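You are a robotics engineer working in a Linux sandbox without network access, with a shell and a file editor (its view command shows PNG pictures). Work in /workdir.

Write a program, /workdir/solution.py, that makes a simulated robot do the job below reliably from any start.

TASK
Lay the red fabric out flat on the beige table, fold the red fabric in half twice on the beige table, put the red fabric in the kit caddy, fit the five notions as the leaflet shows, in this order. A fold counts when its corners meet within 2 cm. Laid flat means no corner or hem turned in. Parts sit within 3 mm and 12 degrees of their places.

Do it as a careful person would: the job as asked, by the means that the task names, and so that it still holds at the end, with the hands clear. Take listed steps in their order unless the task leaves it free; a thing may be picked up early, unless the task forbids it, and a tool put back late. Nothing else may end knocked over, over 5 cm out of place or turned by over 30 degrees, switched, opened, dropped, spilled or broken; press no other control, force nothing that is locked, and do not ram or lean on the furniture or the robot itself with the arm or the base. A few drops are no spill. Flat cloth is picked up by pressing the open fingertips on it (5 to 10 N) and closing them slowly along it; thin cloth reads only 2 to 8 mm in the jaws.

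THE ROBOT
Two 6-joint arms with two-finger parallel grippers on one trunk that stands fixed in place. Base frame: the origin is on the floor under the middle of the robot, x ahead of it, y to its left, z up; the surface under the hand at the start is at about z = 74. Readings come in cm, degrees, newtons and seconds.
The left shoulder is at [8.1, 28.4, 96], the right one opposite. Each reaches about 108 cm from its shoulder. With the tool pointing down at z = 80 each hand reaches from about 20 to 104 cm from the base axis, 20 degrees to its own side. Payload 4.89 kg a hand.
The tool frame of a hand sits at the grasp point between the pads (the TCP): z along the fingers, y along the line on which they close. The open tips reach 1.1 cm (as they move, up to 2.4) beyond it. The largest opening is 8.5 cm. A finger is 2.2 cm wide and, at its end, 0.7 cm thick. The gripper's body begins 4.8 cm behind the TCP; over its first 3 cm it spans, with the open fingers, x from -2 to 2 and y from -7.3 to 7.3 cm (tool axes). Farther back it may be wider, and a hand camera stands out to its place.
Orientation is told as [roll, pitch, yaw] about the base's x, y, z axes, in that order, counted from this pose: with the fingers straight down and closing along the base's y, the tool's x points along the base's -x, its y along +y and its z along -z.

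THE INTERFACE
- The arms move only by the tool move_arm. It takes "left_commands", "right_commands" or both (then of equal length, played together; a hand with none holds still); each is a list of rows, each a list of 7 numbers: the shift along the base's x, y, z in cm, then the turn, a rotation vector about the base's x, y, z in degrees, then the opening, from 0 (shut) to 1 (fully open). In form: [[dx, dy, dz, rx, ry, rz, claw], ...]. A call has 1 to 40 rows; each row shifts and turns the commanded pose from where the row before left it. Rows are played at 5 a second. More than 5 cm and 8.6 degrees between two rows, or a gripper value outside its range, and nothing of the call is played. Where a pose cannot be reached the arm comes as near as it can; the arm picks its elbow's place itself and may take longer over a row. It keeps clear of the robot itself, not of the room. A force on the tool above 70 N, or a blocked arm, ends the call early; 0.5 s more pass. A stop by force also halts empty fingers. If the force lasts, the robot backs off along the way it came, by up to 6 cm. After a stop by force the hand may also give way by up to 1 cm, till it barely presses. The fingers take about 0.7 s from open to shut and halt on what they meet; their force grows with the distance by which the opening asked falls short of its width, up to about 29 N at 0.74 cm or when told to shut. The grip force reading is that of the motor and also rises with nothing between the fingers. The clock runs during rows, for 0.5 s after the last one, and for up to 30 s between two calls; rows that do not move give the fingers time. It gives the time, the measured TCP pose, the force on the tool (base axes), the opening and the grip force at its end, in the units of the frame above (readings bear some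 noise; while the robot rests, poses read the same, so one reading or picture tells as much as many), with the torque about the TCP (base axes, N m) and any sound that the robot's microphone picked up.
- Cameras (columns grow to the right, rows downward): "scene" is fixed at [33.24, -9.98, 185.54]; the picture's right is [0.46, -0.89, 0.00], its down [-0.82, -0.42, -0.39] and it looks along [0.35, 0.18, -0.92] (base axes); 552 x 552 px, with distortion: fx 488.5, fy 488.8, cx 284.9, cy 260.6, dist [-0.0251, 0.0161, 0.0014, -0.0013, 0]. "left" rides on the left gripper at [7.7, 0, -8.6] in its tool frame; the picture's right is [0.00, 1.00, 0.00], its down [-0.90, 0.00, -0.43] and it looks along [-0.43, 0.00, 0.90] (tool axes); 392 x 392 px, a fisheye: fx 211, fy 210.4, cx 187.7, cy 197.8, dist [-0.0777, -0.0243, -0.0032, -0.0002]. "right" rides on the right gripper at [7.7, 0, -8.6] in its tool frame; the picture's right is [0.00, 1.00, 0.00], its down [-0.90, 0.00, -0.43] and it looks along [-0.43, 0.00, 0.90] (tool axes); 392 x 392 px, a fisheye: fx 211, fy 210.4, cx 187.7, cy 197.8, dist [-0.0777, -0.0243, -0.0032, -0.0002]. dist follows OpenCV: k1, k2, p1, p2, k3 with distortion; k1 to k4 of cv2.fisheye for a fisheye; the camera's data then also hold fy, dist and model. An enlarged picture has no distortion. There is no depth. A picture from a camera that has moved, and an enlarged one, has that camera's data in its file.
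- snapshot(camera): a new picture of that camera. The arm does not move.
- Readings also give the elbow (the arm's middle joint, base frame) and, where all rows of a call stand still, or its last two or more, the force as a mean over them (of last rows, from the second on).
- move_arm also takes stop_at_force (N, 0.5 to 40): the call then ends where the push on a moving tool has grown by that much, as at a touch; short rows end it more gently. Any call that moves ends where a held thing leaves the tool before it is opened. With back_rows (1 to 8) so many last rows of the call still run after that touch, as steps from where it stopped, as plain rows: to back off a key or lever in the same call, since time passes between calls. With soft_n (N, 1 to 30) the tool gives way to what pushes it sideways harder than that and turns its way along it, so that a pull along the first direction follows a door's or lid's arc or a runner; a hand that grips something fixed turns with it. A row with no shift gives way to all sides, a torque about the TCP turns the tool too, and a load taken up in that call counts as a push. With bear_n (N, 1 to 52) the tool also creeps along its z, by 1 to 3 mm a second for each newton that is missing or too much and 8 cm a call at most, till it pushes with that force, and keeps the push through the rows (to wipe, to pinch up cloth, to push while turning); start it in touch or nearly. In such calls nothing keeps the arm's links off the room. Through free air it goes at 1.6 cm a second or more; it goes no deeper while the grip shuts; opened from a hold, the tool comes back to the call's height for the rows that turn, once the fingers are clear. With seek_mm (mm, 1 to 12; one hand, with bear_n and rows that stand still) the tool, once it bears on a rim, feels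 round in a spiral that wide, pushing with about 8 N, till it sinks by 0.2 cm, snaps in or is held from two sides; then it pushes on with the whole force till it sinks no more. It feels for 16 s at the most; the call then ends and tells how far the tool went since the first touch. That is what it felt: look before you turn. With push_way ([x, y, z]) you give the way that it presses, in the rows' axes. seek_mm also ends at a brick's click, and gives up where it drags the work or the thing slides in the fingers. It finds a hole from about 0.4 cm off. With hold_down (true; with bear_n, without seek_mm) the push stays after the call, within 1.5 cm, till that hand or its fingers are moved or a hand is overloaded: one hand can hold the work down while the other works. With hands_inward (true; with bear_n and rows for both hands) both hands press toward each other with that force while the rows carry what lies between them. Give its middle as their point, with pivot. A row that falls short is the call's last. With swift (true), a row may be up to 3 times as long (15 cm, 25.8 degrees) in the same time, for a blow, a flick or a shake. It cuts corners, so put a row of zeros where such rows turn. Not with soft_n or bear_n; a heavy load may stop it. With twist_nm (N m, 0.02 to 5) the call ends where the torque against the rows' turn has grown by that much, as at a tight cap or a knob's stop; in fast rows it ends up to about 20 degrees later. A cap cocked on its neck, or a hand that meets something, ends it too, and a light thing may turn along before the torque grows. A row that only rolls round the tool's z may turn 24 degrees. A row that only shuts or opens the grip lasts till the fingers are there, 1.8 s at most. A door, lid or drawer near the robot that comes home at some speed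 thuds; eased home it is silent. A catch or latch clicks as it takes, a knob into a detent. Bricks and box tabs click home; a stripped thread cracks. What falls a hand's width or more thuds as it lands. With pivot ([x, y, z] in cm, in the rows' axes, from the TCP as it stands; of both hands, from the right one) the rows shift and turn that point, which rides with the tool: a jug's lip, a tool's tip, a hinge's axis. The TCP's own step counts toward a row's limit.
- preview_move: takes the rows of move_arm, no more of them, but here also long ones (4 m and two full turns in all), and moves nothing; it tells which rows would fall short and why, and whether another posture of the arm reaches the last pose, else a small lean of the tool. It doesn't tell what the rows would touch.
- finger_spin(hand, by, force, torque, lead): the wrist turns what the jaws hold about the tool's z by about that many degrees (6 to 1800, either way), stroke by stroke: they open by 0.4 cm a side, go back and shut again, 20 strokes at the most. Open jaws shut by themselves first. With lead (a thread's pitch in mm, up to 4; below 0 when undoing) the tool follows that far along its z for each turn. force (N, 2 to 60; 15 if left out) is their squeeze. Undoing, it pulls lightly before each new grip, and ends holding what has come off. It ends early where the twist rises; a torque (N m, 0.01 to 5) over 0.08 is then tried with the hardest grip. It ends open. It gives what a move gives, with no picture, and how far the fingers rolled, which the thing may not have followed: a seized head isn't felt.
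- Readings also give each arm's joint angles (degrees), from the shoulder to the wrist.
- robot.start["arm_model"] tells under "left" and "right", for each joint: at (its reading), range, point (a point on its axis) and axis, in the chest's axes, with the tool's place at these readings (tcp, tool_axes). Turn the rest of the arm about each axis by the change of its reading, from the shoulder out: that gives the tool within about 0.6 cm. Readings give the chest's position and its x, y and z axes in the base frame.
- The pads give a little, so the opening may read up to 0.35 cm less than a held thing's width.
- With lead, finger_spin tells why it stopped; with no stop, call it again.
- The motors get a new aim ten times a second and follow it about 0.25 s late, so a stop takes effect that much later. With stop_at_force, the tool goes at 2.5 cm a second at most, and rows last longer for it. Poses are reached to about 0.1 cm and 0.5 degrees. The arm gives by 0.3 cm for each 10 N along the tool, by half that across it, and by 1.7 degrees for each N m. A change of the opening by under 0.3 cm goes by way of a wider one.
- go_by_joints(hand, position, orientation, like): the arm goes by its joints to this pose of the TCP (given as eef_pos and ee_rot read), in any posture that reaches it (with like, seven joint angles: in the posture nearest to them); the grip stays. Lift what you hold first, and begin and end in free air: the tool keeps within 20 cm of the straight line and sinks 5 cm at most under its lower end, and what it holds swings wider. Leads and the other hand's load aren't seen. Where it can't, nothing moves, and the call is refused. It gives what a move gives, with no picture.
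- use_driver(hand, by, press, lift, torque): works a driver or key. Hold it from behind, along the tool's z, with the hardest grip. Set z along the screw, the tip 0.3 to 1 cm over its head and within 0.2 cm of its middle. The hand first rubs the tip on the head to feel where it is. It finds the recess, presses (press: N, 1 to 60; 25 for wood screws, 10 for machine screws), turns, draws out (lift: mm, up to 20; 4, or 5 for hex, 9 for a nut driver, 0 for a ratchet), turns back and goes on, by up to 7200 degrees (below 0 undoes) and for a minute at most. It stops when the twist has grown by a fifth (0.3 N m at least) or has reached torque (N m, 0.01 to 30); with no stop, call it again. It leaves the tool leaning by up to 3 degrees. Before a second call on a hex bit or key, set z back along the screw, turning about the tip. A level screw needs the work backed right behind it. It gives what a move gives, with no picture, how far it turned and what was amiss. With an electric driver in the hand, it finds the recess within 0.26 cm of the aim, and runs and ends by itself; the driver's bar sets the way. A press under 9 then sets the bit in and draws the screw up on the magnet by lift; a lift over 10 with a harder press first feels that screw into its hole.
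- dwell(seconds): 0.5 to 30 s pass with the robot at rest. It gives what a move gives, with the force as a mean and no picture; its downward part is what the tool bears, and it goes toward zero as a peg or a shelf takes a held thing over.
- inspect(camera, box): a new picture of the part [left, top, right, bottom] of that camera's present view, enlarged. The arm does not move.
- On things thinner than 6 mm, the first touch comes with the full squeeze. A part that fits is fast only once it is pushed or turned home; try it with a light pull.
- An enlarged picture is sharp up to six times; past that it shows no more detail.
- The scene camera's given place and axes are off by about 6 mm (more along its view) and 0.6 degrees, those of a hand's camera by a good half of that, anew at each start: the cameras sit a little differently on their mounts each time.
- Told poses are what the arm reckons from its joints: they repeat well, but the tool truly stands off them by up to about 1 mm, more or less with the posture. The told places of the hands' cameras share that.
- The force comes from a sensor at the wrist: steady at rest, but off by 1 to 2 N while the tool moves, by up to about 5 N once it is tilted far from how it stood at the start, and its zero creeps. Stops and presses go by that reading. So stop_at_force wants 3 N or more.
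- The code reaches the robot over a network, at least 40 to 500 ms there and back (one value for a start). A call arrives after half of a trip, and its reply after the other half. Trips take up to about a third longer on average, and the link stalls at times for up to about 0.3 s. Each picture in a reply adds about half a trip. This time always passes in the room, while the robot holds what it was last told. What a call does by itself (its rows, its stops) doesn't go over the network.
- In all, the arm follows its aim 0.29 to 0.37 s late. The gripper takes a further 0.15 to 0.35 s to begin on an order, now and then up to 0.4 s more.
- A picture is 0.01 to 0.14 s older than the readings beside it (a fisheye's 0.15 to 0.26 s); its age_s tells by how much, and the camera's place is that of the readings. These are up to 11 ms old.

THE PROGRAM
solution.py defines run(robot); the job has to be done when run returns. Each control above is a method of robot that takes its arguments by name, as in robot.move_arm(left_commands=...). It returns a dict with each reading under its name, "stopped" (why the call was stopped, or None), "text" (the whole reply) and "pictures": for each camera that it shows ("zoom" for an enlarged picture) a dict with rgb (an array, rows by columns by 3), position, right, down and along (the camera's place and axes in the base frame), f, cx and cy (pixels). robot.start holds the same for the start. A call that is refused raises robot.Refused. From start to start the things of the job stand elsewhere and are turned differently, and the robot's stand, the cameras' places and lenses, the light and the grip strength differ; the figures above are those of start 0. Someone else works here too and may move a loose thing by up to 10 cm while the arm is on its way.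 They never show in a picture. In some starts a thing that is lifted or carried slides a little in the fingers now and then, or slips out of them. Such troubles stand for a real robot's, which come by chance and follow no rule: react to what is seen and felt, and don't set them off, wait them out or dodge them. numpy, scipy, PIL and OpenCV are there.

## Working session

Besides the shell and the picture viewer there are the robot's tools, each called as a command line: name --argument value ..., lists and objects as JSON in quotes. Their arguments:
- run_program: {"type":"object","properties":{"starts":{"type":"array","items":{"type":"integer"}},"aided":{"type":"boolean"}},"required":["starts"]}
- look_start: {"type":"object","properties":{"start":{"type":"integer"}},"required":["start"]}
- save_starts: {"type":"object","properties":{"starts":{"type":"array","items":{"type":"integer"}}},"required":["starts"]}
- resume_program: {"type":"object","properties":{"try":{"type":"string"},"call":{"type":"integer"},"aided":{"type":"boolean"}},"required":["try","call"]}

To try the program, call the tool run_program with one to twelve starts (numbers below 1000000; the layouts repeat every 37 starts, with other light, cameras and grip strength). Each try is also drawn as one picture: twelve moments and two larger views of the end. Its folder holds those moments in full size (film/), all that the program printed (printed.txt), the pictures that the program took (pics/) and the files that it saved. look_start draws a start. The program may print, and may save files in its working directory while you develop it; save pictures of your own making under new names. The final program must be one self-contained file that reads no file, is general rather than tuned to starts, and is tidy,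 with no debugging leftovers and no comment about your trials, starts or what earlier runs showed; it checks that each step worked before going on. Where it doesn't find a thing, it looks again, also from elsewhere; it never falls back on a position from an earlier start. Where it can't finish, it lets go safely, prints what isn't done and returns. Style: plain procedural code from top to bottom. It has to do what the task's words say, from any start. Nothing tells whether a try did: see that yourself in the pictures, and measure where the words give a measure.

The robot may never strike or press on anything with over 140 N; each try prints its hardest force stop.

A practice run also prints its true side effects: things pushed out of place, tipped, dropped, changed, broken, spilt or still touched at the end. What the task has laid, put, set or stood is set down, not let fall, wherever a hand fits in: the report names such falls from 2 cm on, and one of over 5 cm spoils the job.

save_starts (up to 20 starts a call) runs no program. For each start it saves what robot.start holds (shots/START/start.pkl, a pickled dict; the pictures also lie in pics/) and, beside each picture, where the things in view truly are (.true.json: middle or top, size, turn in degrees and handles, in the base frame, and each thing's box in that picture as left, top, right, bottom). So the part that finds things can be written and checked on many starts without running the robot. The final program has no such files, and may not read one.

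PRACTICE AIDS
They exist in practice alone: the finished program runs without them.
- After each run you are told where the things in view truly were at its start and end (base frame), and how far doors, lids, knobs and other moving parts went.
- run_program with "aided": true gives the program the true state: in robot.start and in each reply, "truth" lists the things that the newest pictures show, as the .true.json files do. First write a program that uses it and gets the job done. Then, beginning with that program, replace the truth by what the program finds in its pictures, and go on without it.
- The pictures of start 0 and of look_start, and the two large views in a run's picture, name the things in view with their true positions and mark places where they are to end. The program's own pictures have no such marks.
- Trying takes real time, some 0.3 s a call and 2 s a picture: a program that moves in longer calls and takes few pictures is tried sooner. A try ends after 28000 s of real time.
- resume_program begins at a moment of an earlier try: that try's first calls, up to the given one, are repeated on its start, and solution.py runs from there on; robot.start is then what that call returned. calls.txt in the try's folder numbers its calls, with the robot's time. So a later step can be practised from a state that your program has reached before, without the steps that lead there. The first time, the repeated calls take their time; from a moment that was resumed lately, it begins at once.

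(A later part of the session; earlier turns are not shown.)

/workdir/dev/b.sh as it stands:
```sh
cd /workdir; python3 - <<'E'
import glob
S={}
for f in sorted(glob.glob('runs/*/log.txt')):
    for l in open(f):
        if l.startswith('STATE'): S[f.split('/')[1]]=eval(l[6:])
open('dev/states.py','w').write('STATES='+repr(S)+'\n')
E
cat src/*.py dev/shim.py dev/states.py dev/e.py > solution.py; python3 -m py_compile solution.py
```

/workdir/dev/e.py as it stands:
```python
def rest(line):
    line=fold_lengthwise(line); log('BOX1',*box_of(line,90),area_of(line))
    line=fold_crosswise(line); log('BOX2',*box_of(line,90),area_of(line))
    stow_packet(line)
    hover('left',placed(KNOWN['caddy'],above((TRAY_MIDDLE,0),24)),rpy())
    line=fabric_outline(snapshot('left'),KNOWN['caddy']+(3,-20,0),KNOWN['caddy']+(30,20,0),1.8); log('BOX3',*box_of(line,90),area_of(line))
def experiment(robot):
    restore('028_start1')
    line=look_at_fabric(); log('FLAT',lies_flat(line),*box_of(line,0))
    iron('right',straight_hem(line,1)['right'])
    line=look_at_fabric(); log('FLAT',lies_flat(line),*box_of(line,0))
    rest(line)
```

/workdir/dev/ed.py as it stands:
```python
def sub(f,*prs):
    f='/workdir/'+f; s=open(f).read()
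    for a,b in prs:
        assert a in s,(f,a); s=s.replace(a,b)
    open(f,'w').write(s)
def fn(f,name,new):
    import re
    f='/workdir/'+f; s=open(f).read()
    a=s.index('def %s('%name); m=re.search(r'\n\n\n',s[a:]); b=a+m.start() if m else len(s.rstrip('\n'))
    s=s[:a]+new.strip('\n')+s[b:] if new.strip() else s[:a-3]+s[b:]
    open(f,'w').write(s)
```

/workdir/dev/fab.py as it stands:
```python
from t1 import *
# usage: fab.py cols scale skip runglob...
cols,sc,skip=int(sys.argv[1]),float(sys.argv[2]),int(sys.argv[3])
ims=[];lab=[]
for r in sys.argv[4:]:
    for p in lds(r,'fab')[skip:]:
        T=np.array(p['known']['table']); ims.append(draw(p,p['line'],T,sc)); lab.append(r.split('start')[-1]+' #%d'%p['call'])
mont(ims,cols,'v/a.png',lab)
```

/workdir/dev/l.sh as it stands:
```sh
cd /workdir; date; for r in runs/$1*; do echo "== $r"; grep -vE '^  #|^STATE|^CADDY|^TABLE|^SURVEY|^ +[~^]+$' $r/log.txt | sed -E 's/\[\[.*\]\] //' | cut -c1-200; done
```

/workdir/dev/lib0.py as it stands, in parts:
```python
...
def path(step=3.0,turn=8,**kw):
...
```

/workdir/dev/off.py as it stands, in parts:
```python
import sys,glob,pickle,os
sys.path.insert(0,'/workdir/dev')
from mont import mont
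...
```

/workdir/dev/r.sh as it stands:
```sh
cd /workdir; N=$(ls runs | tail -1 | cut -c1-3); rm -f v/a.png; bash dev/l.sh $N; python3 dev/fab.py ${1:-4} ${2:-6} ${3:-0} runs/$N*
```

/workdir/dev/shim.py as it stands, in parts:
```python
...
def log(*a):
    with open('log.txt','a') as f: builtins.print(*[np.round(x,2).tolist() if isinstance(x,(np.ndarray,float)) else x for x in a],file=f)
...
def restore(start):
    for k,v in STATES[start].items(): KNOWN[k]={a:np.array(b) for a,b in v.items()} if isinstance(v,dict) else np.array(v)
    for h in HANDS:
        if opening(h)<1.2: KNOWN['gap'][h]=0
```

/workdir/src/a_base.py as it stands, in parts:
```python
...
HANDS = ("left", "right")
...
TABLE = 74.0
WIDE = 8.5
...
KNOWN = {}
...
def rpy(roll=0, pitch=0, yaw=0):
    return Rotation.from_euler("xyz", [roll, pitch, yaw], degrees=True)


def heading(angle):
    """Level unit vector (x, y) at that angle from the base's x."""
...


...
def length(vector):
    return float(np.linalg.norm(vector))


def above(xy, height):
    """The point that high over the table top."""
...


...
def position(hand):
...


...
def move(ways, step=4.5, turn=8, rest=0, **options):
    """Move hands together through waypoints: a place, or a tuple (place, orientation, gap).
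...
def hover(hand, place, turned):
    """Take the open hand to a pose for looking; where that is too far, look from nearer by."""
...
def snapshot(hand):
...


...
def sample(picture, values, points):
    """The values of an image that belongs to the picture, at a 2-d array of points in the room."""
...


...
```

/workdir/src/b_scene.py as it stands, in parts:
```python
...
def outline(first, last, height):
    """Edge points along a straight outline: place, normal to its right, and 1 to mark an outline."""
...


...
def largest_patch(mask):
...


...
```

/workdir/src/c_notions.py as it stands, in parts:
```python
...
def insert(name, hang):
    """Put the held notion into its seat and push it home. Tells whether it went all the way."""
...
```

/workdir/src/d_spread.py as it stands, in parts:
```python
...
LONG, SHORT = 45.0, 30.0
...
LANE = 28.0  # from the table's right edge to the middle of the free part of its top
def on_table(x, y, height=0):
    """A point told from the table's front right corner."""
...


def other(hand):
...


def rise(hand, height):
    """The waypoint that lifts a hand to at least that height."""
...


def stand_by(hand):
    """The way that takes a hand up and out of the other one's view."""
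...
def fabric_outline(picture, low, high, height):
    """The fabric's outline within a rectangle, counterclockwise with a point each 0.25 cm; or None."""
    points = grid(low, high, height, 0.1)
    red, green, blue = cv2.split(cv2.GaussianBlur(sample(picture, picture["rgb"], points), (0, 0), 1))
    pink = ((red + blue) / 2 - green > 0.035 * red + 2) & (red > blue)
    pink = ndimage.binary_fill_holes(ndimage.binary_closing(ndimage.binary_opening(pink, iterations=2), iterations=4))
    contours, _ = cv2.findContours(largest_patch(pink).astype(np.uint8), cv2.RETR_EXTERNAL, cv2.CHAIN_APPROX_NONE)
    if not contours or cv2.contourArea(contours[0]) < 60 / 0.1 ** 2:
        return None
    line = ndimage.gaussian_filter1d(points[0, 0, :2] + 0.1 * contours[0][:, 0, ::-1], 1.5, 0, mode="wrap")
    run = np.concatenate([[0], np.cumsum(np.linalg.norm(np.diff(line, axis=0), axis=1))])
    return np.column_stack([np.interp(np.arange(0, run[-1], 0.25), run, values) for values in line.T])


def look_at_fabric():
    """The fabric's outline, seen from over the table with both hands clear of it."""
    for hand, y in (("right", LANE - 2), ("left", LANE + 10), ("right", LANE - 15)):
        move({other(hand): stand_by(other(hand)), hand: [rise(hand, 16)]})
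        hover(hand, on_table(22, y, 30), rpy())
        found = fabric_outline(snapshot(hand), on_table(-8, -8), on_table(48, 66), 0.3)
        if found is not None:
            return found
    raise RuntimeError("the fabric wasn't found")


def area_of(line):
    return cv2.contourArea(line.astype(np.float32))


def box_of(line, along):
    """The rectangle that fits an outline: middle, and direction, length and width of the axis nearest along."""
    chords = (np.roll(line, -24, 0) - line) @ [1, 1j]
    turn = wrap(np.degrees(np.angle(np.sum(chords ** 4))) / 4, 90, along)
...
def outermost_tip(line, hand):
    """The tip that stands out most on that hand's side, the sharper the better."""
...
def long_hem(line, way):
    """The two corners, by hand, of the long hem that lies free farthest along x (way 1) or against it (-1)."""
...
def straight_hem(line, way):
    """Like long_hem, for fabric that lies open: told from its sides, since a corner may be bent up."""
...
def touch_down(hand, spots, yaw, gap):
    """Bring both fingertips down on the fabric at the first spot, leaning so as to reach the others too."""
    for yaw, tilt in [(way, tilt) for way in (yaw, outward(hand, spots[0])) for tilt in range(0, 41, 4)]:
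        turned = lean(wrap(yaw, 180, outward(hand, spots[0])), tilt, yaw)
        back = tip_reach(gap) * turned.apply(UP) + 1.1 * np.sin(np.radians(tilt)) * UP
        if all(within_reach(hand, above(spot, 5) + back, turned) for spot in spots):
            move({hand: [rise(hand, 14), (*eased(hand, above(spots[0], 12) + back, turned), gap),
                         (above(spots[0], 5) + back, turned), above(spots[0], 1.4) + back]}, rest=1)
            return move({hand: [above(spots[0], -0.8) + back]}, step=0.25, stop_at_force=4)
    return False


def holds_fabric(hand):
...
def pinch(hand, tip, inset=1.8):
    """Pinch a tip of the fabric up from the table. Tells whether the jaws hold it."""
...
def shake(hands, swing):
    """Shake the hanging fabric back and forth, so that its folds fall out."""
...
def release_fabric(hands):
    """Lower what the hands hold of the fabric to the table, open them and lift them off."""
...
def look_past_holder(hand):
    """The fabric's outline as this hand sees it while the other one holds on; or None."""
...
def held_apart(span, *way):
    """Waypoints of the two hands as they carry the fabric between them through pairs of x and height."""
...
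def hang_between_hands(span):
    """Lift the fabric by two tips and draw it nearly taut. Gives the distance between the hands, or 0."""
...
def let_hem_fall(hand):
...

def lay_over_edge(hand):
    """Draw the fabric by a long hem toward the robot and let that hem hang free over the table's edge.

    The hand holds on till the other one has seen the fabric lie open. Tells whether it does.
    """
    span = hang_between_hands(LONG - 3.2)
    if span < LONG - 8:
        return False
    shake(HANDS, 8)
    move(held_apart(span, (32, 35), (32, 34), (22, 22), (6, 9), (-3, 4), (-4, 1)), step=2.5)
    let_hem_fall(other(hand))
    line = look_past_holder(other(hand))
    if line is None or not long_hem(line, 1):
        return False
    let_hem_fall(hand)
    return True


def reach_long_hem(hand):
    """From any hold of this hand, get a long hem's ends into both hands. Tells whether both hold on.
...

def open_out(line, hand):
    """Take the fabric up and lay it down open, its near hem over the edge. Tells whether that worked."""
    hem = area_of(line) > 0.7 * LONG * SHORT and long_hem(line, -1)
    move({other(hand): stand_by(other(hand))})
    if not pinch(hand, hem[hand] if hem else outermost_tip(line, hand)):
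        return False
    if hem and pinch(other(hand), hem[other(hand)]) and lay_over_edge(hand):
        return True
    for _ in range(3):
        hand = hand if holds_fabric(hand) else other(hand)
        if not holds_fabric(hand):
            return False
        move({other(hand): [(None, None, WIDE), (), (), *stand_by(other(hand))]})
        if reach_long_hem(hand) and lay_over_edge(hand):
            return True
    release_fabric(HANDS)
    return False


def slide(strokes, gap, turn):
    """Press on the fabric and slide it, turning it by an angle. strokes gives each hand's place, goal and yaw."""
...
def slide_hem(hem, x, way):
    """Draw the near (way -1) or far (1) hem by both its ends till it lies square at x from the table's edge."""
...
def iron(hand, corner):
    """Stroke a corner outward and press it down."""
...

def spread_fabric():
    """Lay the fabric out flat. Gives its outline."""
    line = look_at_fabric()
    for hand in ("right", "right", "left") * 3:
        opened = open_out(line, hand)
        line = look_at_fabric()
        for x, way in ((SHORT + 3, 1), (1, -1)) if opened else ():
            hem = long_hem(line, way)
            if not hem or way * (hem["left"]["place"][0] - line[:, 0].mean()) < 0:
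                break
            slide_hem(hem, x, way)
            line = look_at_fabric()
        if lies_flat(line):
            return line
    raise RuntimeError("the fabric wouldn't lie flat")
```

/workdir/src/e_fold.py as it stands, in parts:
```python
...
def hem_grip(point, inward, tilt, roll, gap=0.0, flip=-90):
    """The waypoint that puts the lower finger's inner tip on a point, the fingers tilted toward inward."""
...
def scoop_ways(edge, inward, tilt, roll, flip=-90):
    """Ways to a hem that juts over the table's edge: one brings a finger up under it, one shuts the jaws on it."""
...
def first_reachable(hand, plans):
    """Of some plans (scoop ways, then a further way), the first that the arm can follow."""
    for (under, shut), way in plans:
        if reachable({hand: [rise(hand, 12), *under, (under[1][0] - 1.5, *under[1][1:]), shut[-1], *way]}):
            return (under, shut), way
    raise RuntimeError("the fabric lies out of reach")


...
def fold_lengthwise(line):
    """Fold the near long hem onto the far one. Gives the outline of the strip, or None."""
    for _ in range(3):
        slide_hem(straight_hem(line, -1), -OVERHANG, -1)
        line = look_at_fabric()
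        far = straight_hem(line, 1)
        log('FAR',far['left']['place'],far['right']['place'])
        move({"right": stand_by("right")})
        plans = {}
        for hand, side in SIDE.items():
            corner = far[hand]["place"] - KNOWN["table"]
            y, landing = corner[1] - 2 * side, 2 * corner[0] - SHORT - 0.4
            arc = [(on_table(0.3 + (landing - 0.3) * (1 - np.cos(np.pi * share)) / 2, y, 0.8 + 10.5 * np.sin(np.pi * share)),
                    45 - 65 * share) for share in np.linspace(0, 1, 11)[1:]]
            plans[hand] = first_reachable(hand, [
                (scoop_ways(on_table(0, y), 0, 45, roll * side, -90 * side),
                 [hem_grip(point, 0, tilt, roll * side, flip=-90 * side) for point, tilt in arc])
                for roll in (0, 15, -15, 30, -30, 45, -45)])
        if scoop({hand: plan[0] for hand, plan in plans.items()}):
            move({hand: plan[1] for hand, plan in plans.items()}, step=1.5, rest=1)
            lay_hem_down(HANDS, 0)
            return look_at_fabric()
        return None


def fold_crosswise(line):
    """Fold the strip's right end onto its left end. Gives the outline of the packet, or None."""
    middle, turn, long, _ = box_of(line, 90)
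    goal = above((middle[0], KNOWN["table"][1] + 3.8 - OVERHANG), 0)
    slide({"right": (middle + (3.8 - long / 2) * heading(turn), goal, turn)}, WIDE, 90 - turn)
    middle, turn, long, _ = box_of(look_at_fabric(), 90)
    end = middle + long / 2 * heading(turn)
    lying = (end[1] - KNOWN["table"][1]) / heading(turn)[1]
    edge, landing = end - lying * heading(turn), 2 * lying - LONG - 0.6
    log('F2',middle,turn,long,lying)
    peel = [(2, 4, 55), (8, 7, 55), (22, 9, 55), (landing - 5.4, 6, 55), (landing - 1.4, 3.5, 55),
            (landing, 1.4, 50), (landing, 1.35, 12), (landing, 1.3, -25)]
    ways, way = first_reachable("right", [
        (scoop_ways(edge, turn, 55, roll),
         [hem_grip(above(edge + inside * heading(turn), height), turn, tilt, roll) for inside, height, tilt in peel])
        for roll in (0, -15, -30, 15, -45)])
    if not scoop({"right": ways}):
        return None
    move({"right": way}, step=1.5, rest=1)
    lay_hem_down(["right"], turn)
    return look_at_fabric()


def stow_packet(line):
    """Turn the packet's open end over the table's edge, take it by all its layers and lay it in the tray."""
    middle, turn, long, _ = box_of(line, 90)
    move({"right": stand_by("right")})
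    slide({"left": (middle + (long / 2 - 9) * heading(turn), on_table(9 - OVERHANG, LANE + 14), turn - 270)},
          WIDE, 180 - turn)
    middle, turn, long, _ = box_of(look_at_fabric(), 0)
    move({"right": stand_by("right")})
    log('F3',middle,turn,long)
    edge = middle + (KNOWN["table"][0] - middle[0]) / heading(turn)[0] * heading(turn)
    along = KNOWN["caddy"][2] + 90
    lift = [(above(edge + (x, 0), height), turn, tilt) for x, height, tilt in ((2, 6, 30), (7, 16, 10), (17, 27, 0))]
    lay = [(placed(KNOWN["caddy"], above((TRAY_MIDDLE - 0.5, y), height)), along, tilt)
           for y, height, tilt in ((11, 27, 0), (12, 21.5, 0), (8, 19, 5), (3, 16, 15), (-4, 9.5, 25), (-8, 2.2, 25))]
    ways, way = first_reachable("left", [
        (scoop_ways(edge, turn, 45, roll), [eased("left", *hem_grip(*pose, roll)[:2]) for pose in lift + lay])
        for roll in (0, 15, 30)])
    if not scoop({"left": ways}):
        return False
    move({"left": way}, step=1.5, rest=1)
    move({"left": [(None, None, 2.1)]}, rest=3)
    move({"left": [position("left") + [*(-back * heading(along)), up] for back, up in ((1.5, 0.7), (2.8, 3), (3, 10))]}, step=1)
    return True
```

View /workdir/v/a.png

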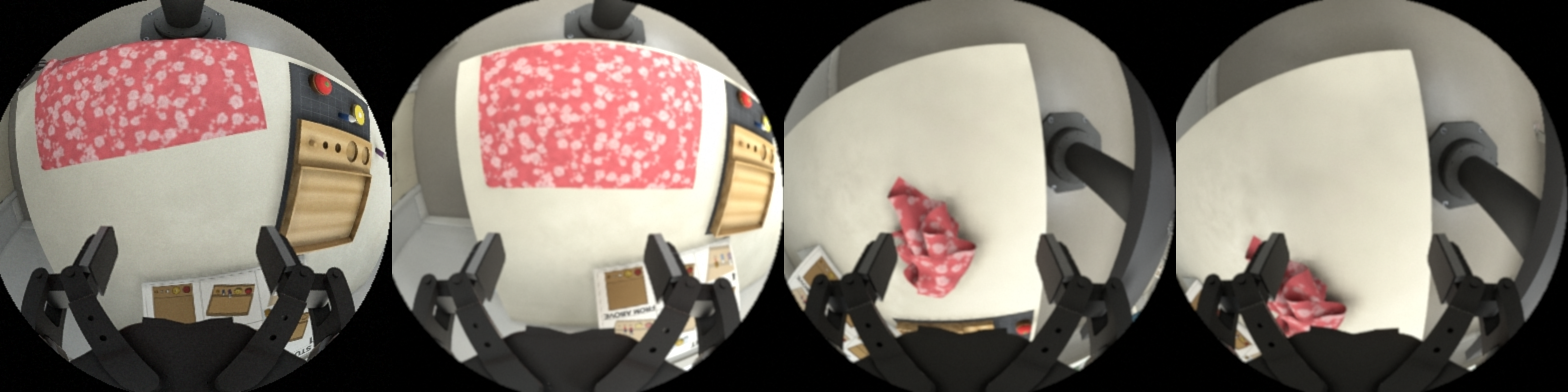

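```bash
cd /workdir && python3 - <<'EOF'
import sys; sys.path.insert(0,'/workdir/dev')
from ed import *
f='src/d_spread.py'
sub(f,('''    pink = ndimage.binary_fill_holes(ndimage.binary_closing(ndimage.binary_opening(pink, iterations=2), iterations=4))
    contours, _ = cv2.findContours(largest_patch(pink).astype(np.uint8), cv2''','''    patch = largest_patch(ndimage.binary_opening(pink, iterations=2)).astype(np.uint8)
    patch = cv2.morphologyEx(patch, cv2.MORPH_CLOSE, cv2.getStructuringElement(cv2.MORPH_ELLIPSE, (35, 35)))
    contours, _ = cv2.findContours(patch, cv2'''))
fn(f,'look_at_fabric','''
def look_at_fabric():
    """The fabric's outline, seen from over the table; from elsewhere too if it is missing or washed out."""
    seen = []
    for hand, y in (("right", LANE - 2), ("left", LANE + 8), ("right", LANE - 15)):
        move({other(hand): stand_by(other(hand)), hand: [rise(hand, 16)]})
        hover(hand, on_table(22, y, 30), rpy())
        picture = snapshot(hand)
        line = fabric_outline(picture, on_table(-8, -8), on_table(48, 66), 0.3)
        if line is not None:
            rim = sample(picture, picture["rgb"][..., 0], np.array([[above(point, 0.3) for point in line]]))
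            seen.append((np.mean(rim > 253), line))
            if seen[-1][0] < 0.1 or len(seen) > 1:
                break
    if not seen:
        raise RuntimeError("the fabric wasn't found")
    return min(seen, key=lambda view: view[0])[1]
''')
sub(f,('''    for yaw, tilt in [(way''','''    if length((position(other(hand)) - above(spots[0], 0))[:2]) < 36 and position(other(hand))[2] > TABLE + 8:
        if not holds_fabric(other(hand)):
            move({other(hand): stand_by(other(hand))})
    for yaw, tilt in [(way'''))
fn(f,'lies_flat','''
def bent_corners(line, allowed):
    """Pairs of a hand and a corner on its side that the outline falls short of by more than allowed."""
    return [(hand, corner) for way in (1, -1) for hand, corner in straight_hem(line, way).items()
            if np.linalg.norm(line - corner["place"], axis=1).min() > allowed]


def lies_open(line):
    _, turn, deep, wide = box_of(line, 0)
    return abs(turn) < 20 and abs(deep - SHORT) < 1.5 and abs(wide - LONG) < 1.5 and area_of(line) > 0.98 * deep * wide


def smooth_fabric():
    """If the fabric's far hem lies free, draw all of it onto the table by that hem. Gives the outline."""
    line = look_at_fabric()
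    hem = long_hem(line, 1)
    if hem and area_of(line) > 0.58 * LONG * SHORT and min(end["place"][0] for end in hem.values()) > line[:, 0].mean():
        slide_hem(hem, SHORT + 2, 1)
        line = look_at_fabric()
    if lies_open(line) and bent_corners(line, 0.6):
        for hand, corner in bent_corners(line, 0.6):
            iron(hand, corner)
        line = look_at_fabric()
    return line
''')
fn(f,'spread_fabric','''
def spread_fabric():
    """Lay the fabric out flat. Gives its outline."""
    for hand in ("right", "right", "left") * 3:
        line = smooth_fabric()
        if lies_open(line) and not bent_corners(line, 1.1) and np.all(line > KNOWN["table"]):
            return line
        open_out(line, hand)
        release_fabric(HANDS)
    raise RuntimeError("the fabric wouldn't lie flat")
''')
fn(f,'open_out','''
def open_out(line, hand):
    """Take the fabric up and try to lay it down open, its near hem over the table's edge."""
    hem = area_of(line) > 0.7 * LONG * SHORT and long_hem(line, -1)
    if pinch(hand, hem[hand] if hem else outermost_tip(line, hand)) and hem and pinch(other(hand), hem[other(hand)]):
        lay_over_edge(hand)
    for _ in range(3):
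        hand = hand if holds_fabric(hand) else other(hand)
        if not holds_fabric(hand):
            return
        move({other(hand): [(None, None, WIDE), (), (), *stand_by(other(hand))]})
        if reach_long_hem(hand):
            lay_over_edge(hand)
''')
fn(f,'lay_over_edge','''
def lay_over_edge(hand):
    """Draw the fabric by a long hem toward the robot and let that hem hang free over the table's edge.

    The hand named lets go only once the other one has seen the fabric lie open.
    """
    span = hang_between_hands(LONG - 3.2)
    if span > LONG - 8:
        shake(HANDS, 8)
        move(held_apart(span, (32, 35), (32, 34), (22, 22), (6, 9), (-2.5, 4), (-3.2, 1)), step=2.5)
        let_hem_fall(other(hand))
        line = look_past_holder(other(hand))
        if line is not None and long_hem(line, 1):
            let_hem_fall(hand)
''')
f='src/e_fold.py'
sub(f,("(under[1][0] - 1.5, *under[1][1:])","(under[1][0] - 0.8, *under[1][1:])"),
('''                    45 - 65 * share) for''','''                    share) for'''),
('''(scoop_ways(on_table(0, y), 0, 45, roll * side''','''(scoop_ways(on_table(0, y), 0, tilt, roll * side'''),
('''[hem_grip(point, 0, tilt, roll * side, flip=-90 * side) for point, tilt in arc])''','''[hem_grip(point, 0, tilt - (tilt + back) * share, roll * side, flip=-90 * side) for point, share in arc])'''),
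("for roll in (0, 15, -15, 30, -30, 45, -45)","for tilt, back in ((45, 20), (38, 10), (30, 0)) for roll in (0, 15, -15, 30, -30, 45)"),
('''    move({"right": stand_by("right")})
    slide({"left"''','''    slide({"left"'''),('''        move({"right": stand_by("right")})
        plans = {}''','''        move({hand: stand_by(hand) for hand in HANDS})
        plans = {}'''),
('''    end = middle + long / 2 * heading(turn)
''','''    move({"left": stand_by("left")})
    end = middle + long / 2 * heading(turn)
'''))
s=open('/workdir/dev/e.py').read()
s=s[:s.index('def experiment')]+'''def experiment(robot):
    restore('028_start1')
    line=spread_fabric(); log('FLAT',*box_of(line,0))
    rest(line)
'''
open('/workdir/dev/e.py','w').write(s)
sub('dev/l.sh',('^  #|','^  #|^  preview|'))
EOF
bash dev/b.sh
```

```text
(no output)
```

resume_program --try "030_start1" --call 153 --aided true

```text
start 1: the program ran to its end; ended at 463 s after 77 calls; force stops 0; side effects: none; picture: runs/032_start1/film.png
truly, at the start (base frame, cm): red fabric middle [60.2, -6.3, 76.2], its own corners [[67.5, -11.2, 74.6], [58.5, 4.8, 74.6], [62.2, -9.7, 78.7], [61.6, -21.8, 74.1]], 20% lying open; beige table top [81.5, 32.0, 74.0], turned 90.0 degrees; kit caddy top [70.3, 35.0, 75.1], turned -90.0 degrees; fabric glue pen middle [53.1, 55.3, 77.6], turned -159.0 degrees; round tape measure middle [45.8, 40.8, 75.4], turned -90.0 degrees; brass thimble middle [47.3, 64.6, 75.1], turned 3.0 degrees; pincushion middle [43.0, 26.6, 76.3], turned -43.0 degrees; chalk liner middle [48.3, 33.8, 77.3], turned 168.0 degrees; kit caddy middle [66.2, 35.0, 76.0], turned -90.0 degrees; black class mat middle [61.0, 35.0, 74.1], turned -90.0 degrees
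truly, at the end (base frame, cm): red fabric middle [59.8, -6.0, 74.3], its own corners [[67.2, 5.8, 74.2], [66.8, 3.5, 74.1], [66.3, 4.2, 74.1], [67.0, 4.4, 74.3]], 27% lying open; beige table top [81.5, 32.0, 74.0], turned 90.0 degrees; kit caddy top [70.3, 35.0, 75.1], turned -90.0 degrees; fabric glue pen middle [53.1, 55.3, 77.6], turned -159.0 degrees; round tape measure middle [45.8, 40.8, 75.4], turned -90.0 degrees; brass thimble middle [47.3, 64.6, 75.1], turned 3.0 degrees; pincushion middle [43.0, 26.6, 76.3], turned -43.0 degrees; chalk liner middle [48.3, 33.8, 77.3], turned 168.0 degrees; kit caddy middle [66.2, 35.0, 76.0], turned -90.0 degrees; black class mat middle [61.0, 35.0, 74.1], turned -90.0 degrees; leaflet middle [97.0, 12.2, 87.3], turned -81.0 degrees
EXC
```

```bash
cd /workdir && bash dev/r.sh; grep TRUE runs/032*/log.txt | cut -c1-125
```

```text
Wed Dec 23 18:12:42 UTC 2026
== runs/032_start1
TRUE look#6 area 1338 30:28.8 21:29.3 32:44.7 01:45.0 31:52.5 02:54.4 0.99 75.1
TRUE look#10 area 1337 30:28.8 21:29.3 32:44.7 01:45.0 31:52.5 02:54.4 0.99 75.1
TRUE look#21 area 1335 30:28.8 21:29.4 32:44.7 01:45.0 31:52.6 02:54.3 1.0 75.1
TRUE look#25 area 1339 30:28.8 21:29.4 32:44.7 01:45.0 31:52.6 02:54.3 1.0 75.1
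FLAT [56.16, -12.07] 0.27 29.27 45.17
TRUE look#36 area 1348 30:28.9 21:29.0 32:44.9 01:44.6 31:52.3 02:54.3 0.99 75.1
TRUE look#40 area 1342 30:28.9 21:29.0 32:44.9 01:44.6 31:52.3 02:54.3 0.99 75.1
FAR [66.43, 10.7] [66.22, -34.4]
TRUE look#59 area 683 30:1.2 21:1.6 32:44.9 01:44.4 31:43.7 02:45.6 0.51 75.7
BOX1 [59.15, -11.81] 89.11 45.68 14.63 683.41
TRUE look#67 area 687 30:0.9 21:1.6 32:45.4 01:44.5 31:44.2 02:45.7 0.51 75.4
F2 [59.3, -18.85] 89.31 45.95 44.01
Traceback (most recent call last):
  File "solution.py", line 1186, in run
    begin(spy); experiment(KNOWN['robot'])
  File "solution.py", line 1214, in experiment
    rest(line)
  File "solution.py", line 1207, in rest
    line=fold_crosswise(line); log('BOX2',*box_of(line,90),area_of(line))
  File "solution.py", line 1120, in fold_crosswise
    return look_at_fabric()
  File "solution.py", line 694, in look_at_fabric
    move({other(hand): stand_by(other(hand)), hand: [rise(hand, 16)]})
  File "solution.py", line 136, in move
    raise RuntimeError("a pose is out of reach")
RuntimeError: a pose is out of reach

real 325.64
TRUE look#6 area 1338 [[39.2, -33.7, 74.5], [39.5, 11.3, 74.1], [68.8, 11.9, 74.1], [68.0, -32.8, 75.1]] 30:28.8 21:29.3 32:4
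TRUE look#10 area 1337 [[39.2, -33.7, 74.5], [39.5, 11.3, 74.1], [68.8, 11.9, 74.1], [68.0, -32.8, 75.1]] 30:28.8 21:29.3 32:
TRUE look#21 area 1335 [[41.3, -34.9, 74.4], [41.3, 10.1, 74.1], [70.7, 10.8, 74.1], [70.1, -33.9, 75.1]] 30:28.8 21:29.4 32:
TRUE look#25 area 1339 [[41.3, -34.9, 74.4], [41.3, 10.1, 74.1], [70.7, 10.8, 74.1], [70.1, -33.9, 75.1]] 30:28.8 21:29.4 32:
TRUE look#36 area 1348 [[36.5, -34.3, 74.0], [37.3, 10.3, 73.1], [66.3, 11.1, 74.1], [65.4, -33.8, 75.1]] 30:28.9 21:29.0 32:
TRUE look#40 area 1342 [[36.5, -34.3, 74.0], [37.3, 10.3, 73.1], [66.3, 11.1, 74.1], [65.4, -33.8, 75.1]] 30:28.9 21:29.0 32:
TRUE look#59 area 683 [[66.1, -34.5, 75.6], [66.5, 9.9, 75.1], [66.2, 11.1, 74.1], [65.3, -33.8, 75.1]] 30:1.2 21:1.6 32:44.9
TRUE look#67 area 687 [[66.6, -41.4, 74.7], [66.7, 3.1, 75.1], [66.3, 4.3, 74.1], [65.8, -41.1, 74.6]] 30:0.9 21:1.6 32:45.4 
```

View /workdir/v/a.png

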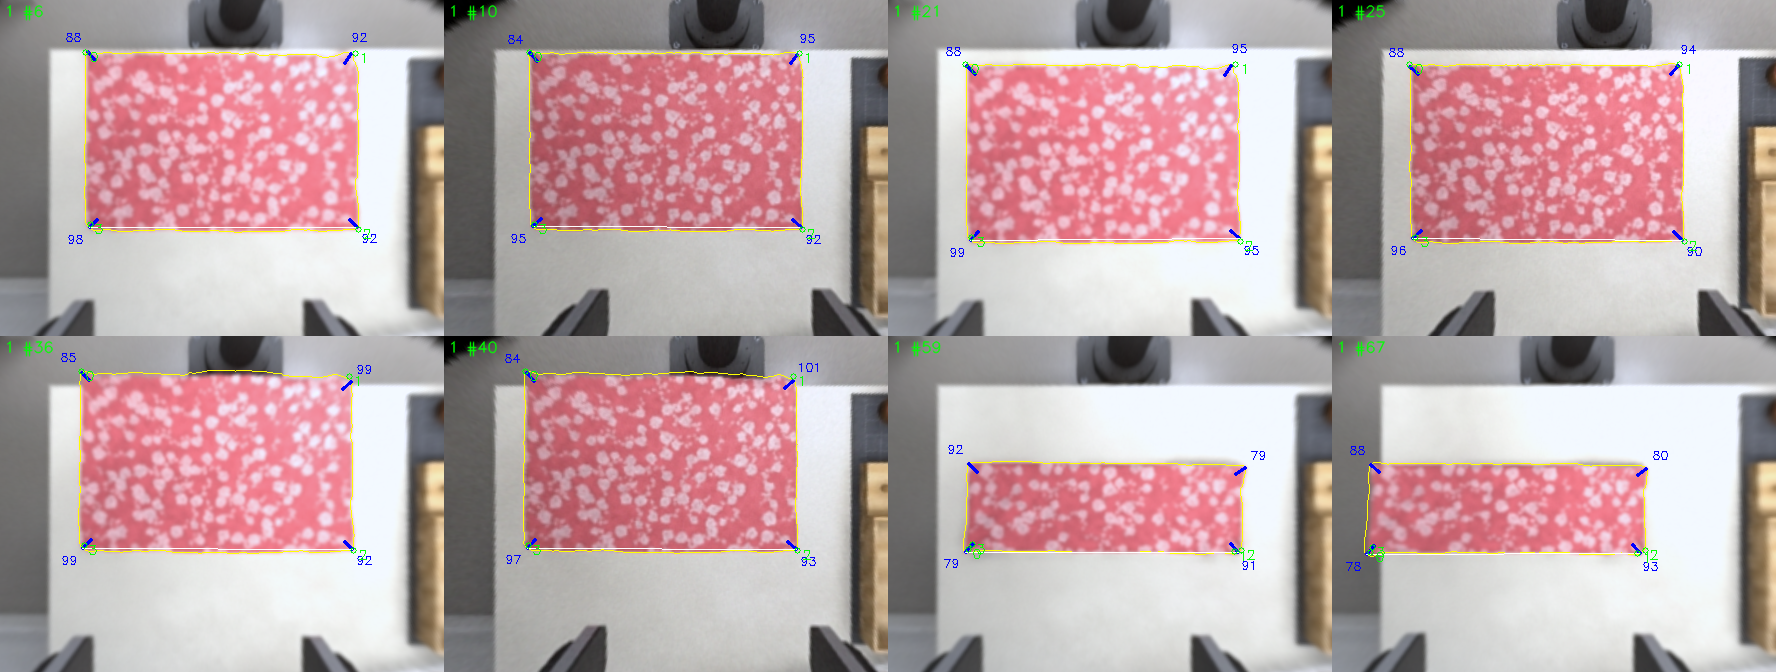

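```bash
cd /workdir && wc -l src/*.py dev/*.py && cat src/a_base.py
```

```text
  257 src/a_base.py
  155 src/b_scene.py
  233 src/c_notions.py
  377 src/d_spread.py
  122 src/e_fold.py
   10 dev/e.py
   11 dev/ed.py
    8 dev/fab.py
   41 dev/kin.py
    8 dev/ld.py
  151 dev/lib0.py
   15 dev/mont.py
   13 dev/off.py
   59 dev/shim.py
    1 dev/states.py
   22 dev/t1.py
    7 dev/t2.py
 1490 total
"""Lay the red fabric flat, fold it twice, put it in the kit caddy and fit the five notions.

Lengths are in cm, angles in degrees, places in the robot's base frame.
"""
import re

import cv2
import numpy as np
from scipy import ndimage
from scipy.optimize import least_squares
from scipy.spatial.transform import Rotation

HANDS = ("left", "right")
SIDE = {"left": 1, "right": -1}
TABLE = 74.0
WIDE = 8.5
UP = np.array([0.0, 0.0, 1.0])

# What the program knows so far: the robot, its last readings and the places it has found.
KNOWN = {}


# ---------------------------------------------------------------- geometry

def rpy(roll=0, pitch=0, yaw=0):
    return Rotation.from_euler("xyz", [roll, pitch, yaw], degrees=True)


def heading(angle):
    """Level unit vector (x, y) at that angle from the base's x."""
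    return np.array([np.cos(np.radians(angle)), np.sin(np.radians(angle))])


def angle_of(vector):
    return float(np.degrees(np.arctan2(vector[1], vector[0])))


def wrap(angle, period=360, middle=0):
    return (angle - middle + period / 2) % period - period / 2 + middle


def length(vector):
    return float(np.linalg.norm(vector))


def above(xy, height):
    """The point that high over the table top."""
    return np.array([xy[0], xy[1], TABLE + height])


def lean(toward, tilt, yaw):
    """Tool orientation: turned by yaw, then tilted so that the fingers point toward an angle."""
    return Rotation.from_rotvec([*(tilt * heading(toward - 90)), 0], degrees=True) * rpy(yaw=yaw)


def placed(pose, points):
    """Points given in a thing's own frame, for the thing at pose (x, y, turn)."""
    return rpy(yaw=pose[2]).apply(points) + [pose[0], pose[1], 0]


def tip_reach(gap):
    """How far the fingertips stand beyond the TCP at that opening."""
    return 2.4 - 5.7 * (1 - np.sqrt(1 - (gap / 11.4 - 0.1) ** 2))


# ---------------------------------------------------------------- moving

def position(hand):
    return np.array(KNOWN["readings"][hand + "_eef_pos"], float)


def orientation(hand):
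    return rpy(*KNOWN["readings"][hand + "_ee_rot"])


def opening(hand):
    return KNOWN["readings"][hand + "_opening"]


def tilt_and_yaw(hand, turned):
    """An orientation as a level rotation vector and a yaw that lies within the wrist's range."""
    _, _, z, w = turned.as_quat()
    yaw = wrap(np.degrees(2 * np.arctan2(z, w)), middle=-15 * SIDE[hand])
    return np.array([*(turned * rpy(yaw=-yaw)).as_rotvec(degrees=True)[:2], yaw])


def rows_through(ways, step, turn):
    """Rows from where the hands are through their waypoints, and the pose that each row ends at."""
    now = {hand: (position(hand), orientation(hand), KNOWN["gap"][hand]) for hand in ways}
    rows, poses = {hand: [] for hand in ways}, {hand: [] for hand in ways}
    for index in range(max(map(len, ways.values()))):
        legs, count = {}, 1
        for hand, way in ways.items():
            given = way[index] if index < len(way) else ()
            given = (given if isinstance(given, tuple) else (given,)) + (None,) * 3
            goal = [old if new is None else new for old, new in zip(now[hand], given)]
            first, last = (np.array([*pose[0], *tilt_and_yaw(hand, pose[1])]) for pose in (now[hand], goal))
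            legs[hand] = first, last, goal[2]
            change = last - first
            needed = max(length(change[:3]) / step, (length(change[3:5]) + abs(change[5])) / turn)
            count = max(count, int(np.ceil(needed - 1e-6)))
        for hand, (first, last, gap) in legs.items():
            for between in np.linspace(first, last, count + 1)[1:]:
                turned = Rotation.from_rotvec([*between[3:5], 0], degrees=True) * rpy(yaw=between[5])
                twist = (turned * now[hand][1].inv()).as_rotvec(degrees=True)
                rows[hand].append([*(between[:3] - now[hand][0]), *twist, gap / WIDE])
                now[hand] = (between[:3], turned, gap)
                poses[hand].append(now[hand])
    return rows, poses


def as_commands(rows):
    return {hand + "_commands": np.array(rows[hand][:40], float).tolist() for hand in rows}


def reachable(ways):
    rows, _ = rows_through(ways, step=20, turn=40)
    return "would fall short" not in KNOWN["robot"].preview_move(**as_commands(rows))["text"]


def move(ways, step=4.5, turn=8, rest=0, **options):
    """Move hands together through waypoints: a place, or a tuple (place, orientation, gap).

    What a waypoint leaves out stays as it is. Tells whether a touch that was asked for ended the move.
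    """
    longest = max(map(len, ways.values()))
    ways = {hand: list(way) + [()] * (longest - len(way) + rest) for hand, way in ways.items()}
    while any(ways.values()):
        rows, poses = rows_through(ways, step, turn)
        reply = KNOWN["readings"] = KNOWN["robot"].move_arm(**as_commands(rows), **options)
        cut = re.search(r"stopped in row (\d+)", reply["text"])
        done = int(cut.group(1)) if cut else 40
        for hand in ways:
            KNOWN["gap"][hand] = poses[hand][:done][-1][2]
        if "out of reach" in reply["text"]:
            raise RuntimeError("a pose is out of reach")
        if reply["stopped"] and "left the tool" not in reply["text"]:
            if "stop_at_force" in options:
                return True
            raise RuntimeError("an arm met something")
        ways = {hand: poses[hand][done:] for hand in poses}
    return False


def move_exactly(hand, place, turned, gap=None, step=4.5):
    move({hand: [(place, turned, gap)]}, step, rest=1)
    for _ in range(3):
        askew = np.degrees((turned * orientation(hand).inv()).magnitude())
        if length(position(hand) - place) < 0.07 and askew < 0.4:
            return
        move({hand: [(place, turned)]}, rest=1)


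def outward(hand, place):
    """The angle at which a place lies from that arm's root."""
    return angle_of([place[0] - 6, place[1] - 42 * SIDE[hand]])


def hover(hand, place, turned):
    """Take the open hand to a pose for looking; where that is too far, look from nearer by."""
    toward = outward(hand, place)
    for back in (0, 2, 4, 7, 10, 14):
        ways = {hand: [(place - [*(back * heading(toward)), 0], lean(toward, 2 * back, 0) * turned, WIDE)]}
        if reachable(ways):
            break
    move(ways, rest=2)


# ---------------------------------------------------------------- cameras

def project(picture, points):
    """Pixels (column, row) at which a picture shows these points."""
    x, y, z = np.moveaxis((np.asarray(points, float) - picture["position"]) @ picture["axes"], -1, 0)
    if picture.get("model") == "fisheye":
        radius = np.hypot(x, y) + 1e-9
        off_axis = np.minimum(np.arctan2(radius, z), 1.4)
        scale = off_axis * np.polyval([*picture["dist"][::-1], 1], off_axis ** 2) / radius
    else:
        scale = 1 / np.maximum(z, 1e-3)
    return np.stack([picture["f"] * x * scale + picture["cx"],
                     picture.get("fy", picture["f"]) * y * scale + picture["cy"]], -1)


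def sight(picture, pixel):
    """Direction in which an enlarged picture's pixel looks."""
    way = picture["axes"] @ [pixel[0] - picture["cx"], pixel[1] - picture["cy"], picture["f"]]
    return way / length(way)


def mounted(picture, mount):
    """The picture with its camera's told place corrected by a shift and turn in the camera's axes."""
    told = picture.get("told", picture["position"])
    axes = np.column_stack([picture["right"], picture["down"], picture["along"]])
    turn = Rotation.from_rotvec(mount[3:], degrees=True).as_matrix()
    return dict(picture, told=told, position=told + axes @ mount[:3], axes=axes @ turn)


def note_cameras(start):
    """Remember how each hand's camera sits on its tool, and its colour cast."""
    for hand in HANDS:
        KNOWN["mount"][hand] = np.zeros(6)
        picture = mounted(start["pictures"][hand], np.zeros(6))
        to_tool = orientation(hand).inv().as_matrix()
        KNOWN["lens"][hand] = dict(picture, axes=to_tool @ picture["axes"],
                                   position=to_tool @ (picture["position"] - position(hand)))
        pixels = picture["rgb"].reshape(-1, 3).astype(float)
        top, bottom = pixels.max(1), pixels.min(1)
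        grey = pixels[(top > 60) & (top < 240) & (bottom > 0.7 * top)]
        KNOWN["cast"][hand] = np.median(grey / grey.mean(1, keepdims=True), 0)


def develop(hand, picture):
    balanced = (picture["rgb"] / KNOWN["cast"][hand]).astype(np.float32)
    return dict(mounted(picture, KNOWN["mount"][hand]), colour=balanced)


def snapshot(hand):
    return develop(hand, KNOWN["robot"].snapshot(camera=hand)["pictures"][hand])


def close_up(hand, middle, half):
    """An enlarged picture of the box that reaches by half (x, y, z) to each side of middle."""
    box = middle + np.array(half) * [[x, y, z] for x in (-1, 0, 1) for y in (-1, 0, 1) for z in (-1, 1)]
    lens = KNOWN["lens"][hand]
    pixels = project(lens, orientation(hand).inv().apply(box - position(hand)))
    size = len(lens["rgb"])
    reach = int(np.clip(np.ptp(pixels, axis=0).max() / 2, size / 12, 0.38 * size))
    column, row = np.clip((pixels.min(0) + pixels.max(0)) / 2, reach, size - reach).astype(int).tolist()
    reply = KNOWN["robot"].inspect(camera=hand, box=[column - reach, row - reach, column + reach, row + reach])
    return develop(hand, reply["pictures"]["zoom"])


def in_view(picture, points):
    """Which of the points a picture shows, leaving out the part that the hand's own fingers can hide."""
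    pixels = project(picture, points)
    x, y, z = np.moveaxis((points - picture["position"]) @ picture["axes"], -1, 0)
    framed = np.all((pixels > 1) & (pixels < len(picture["rgb"]) - 2), -1)
    return framed & (y < 0.2 * z) & (np.hypot(x, y) < 1.9 * z)


def sample(picture, values, points):
    """The values of an image that belongs to the picture, at a 2-d array of points in the room."""
    pixels = project(picture, points).astype(np.float32)
    return cv2.remap(values.astype(np.float32), pixels[..., 0], pixels[..., 1], cv2.INTER_LINEAR)


def grid(low, high, height, cell):
    """Points of a level rectangle: rows run along x, columns along y."""
    x, y = np.meshgrid(np.arange(low[0], high[0], cell), np.arange(low[1], high[1], cell), indexing="ij")
    return np.stack([x, y, np.full_like(x, TABLE + height)], -1)


def begin(robot):
    KNOWN.update(robot=robot, readings=robot.start, mount={}, lens={}, cast={}, places={}, fitted=[], heap=[])
    KNOWN["gap"] = {hand: min(opening(hand), WIDE) for hand in HANDS}
    note_cameras(robot.start)
```

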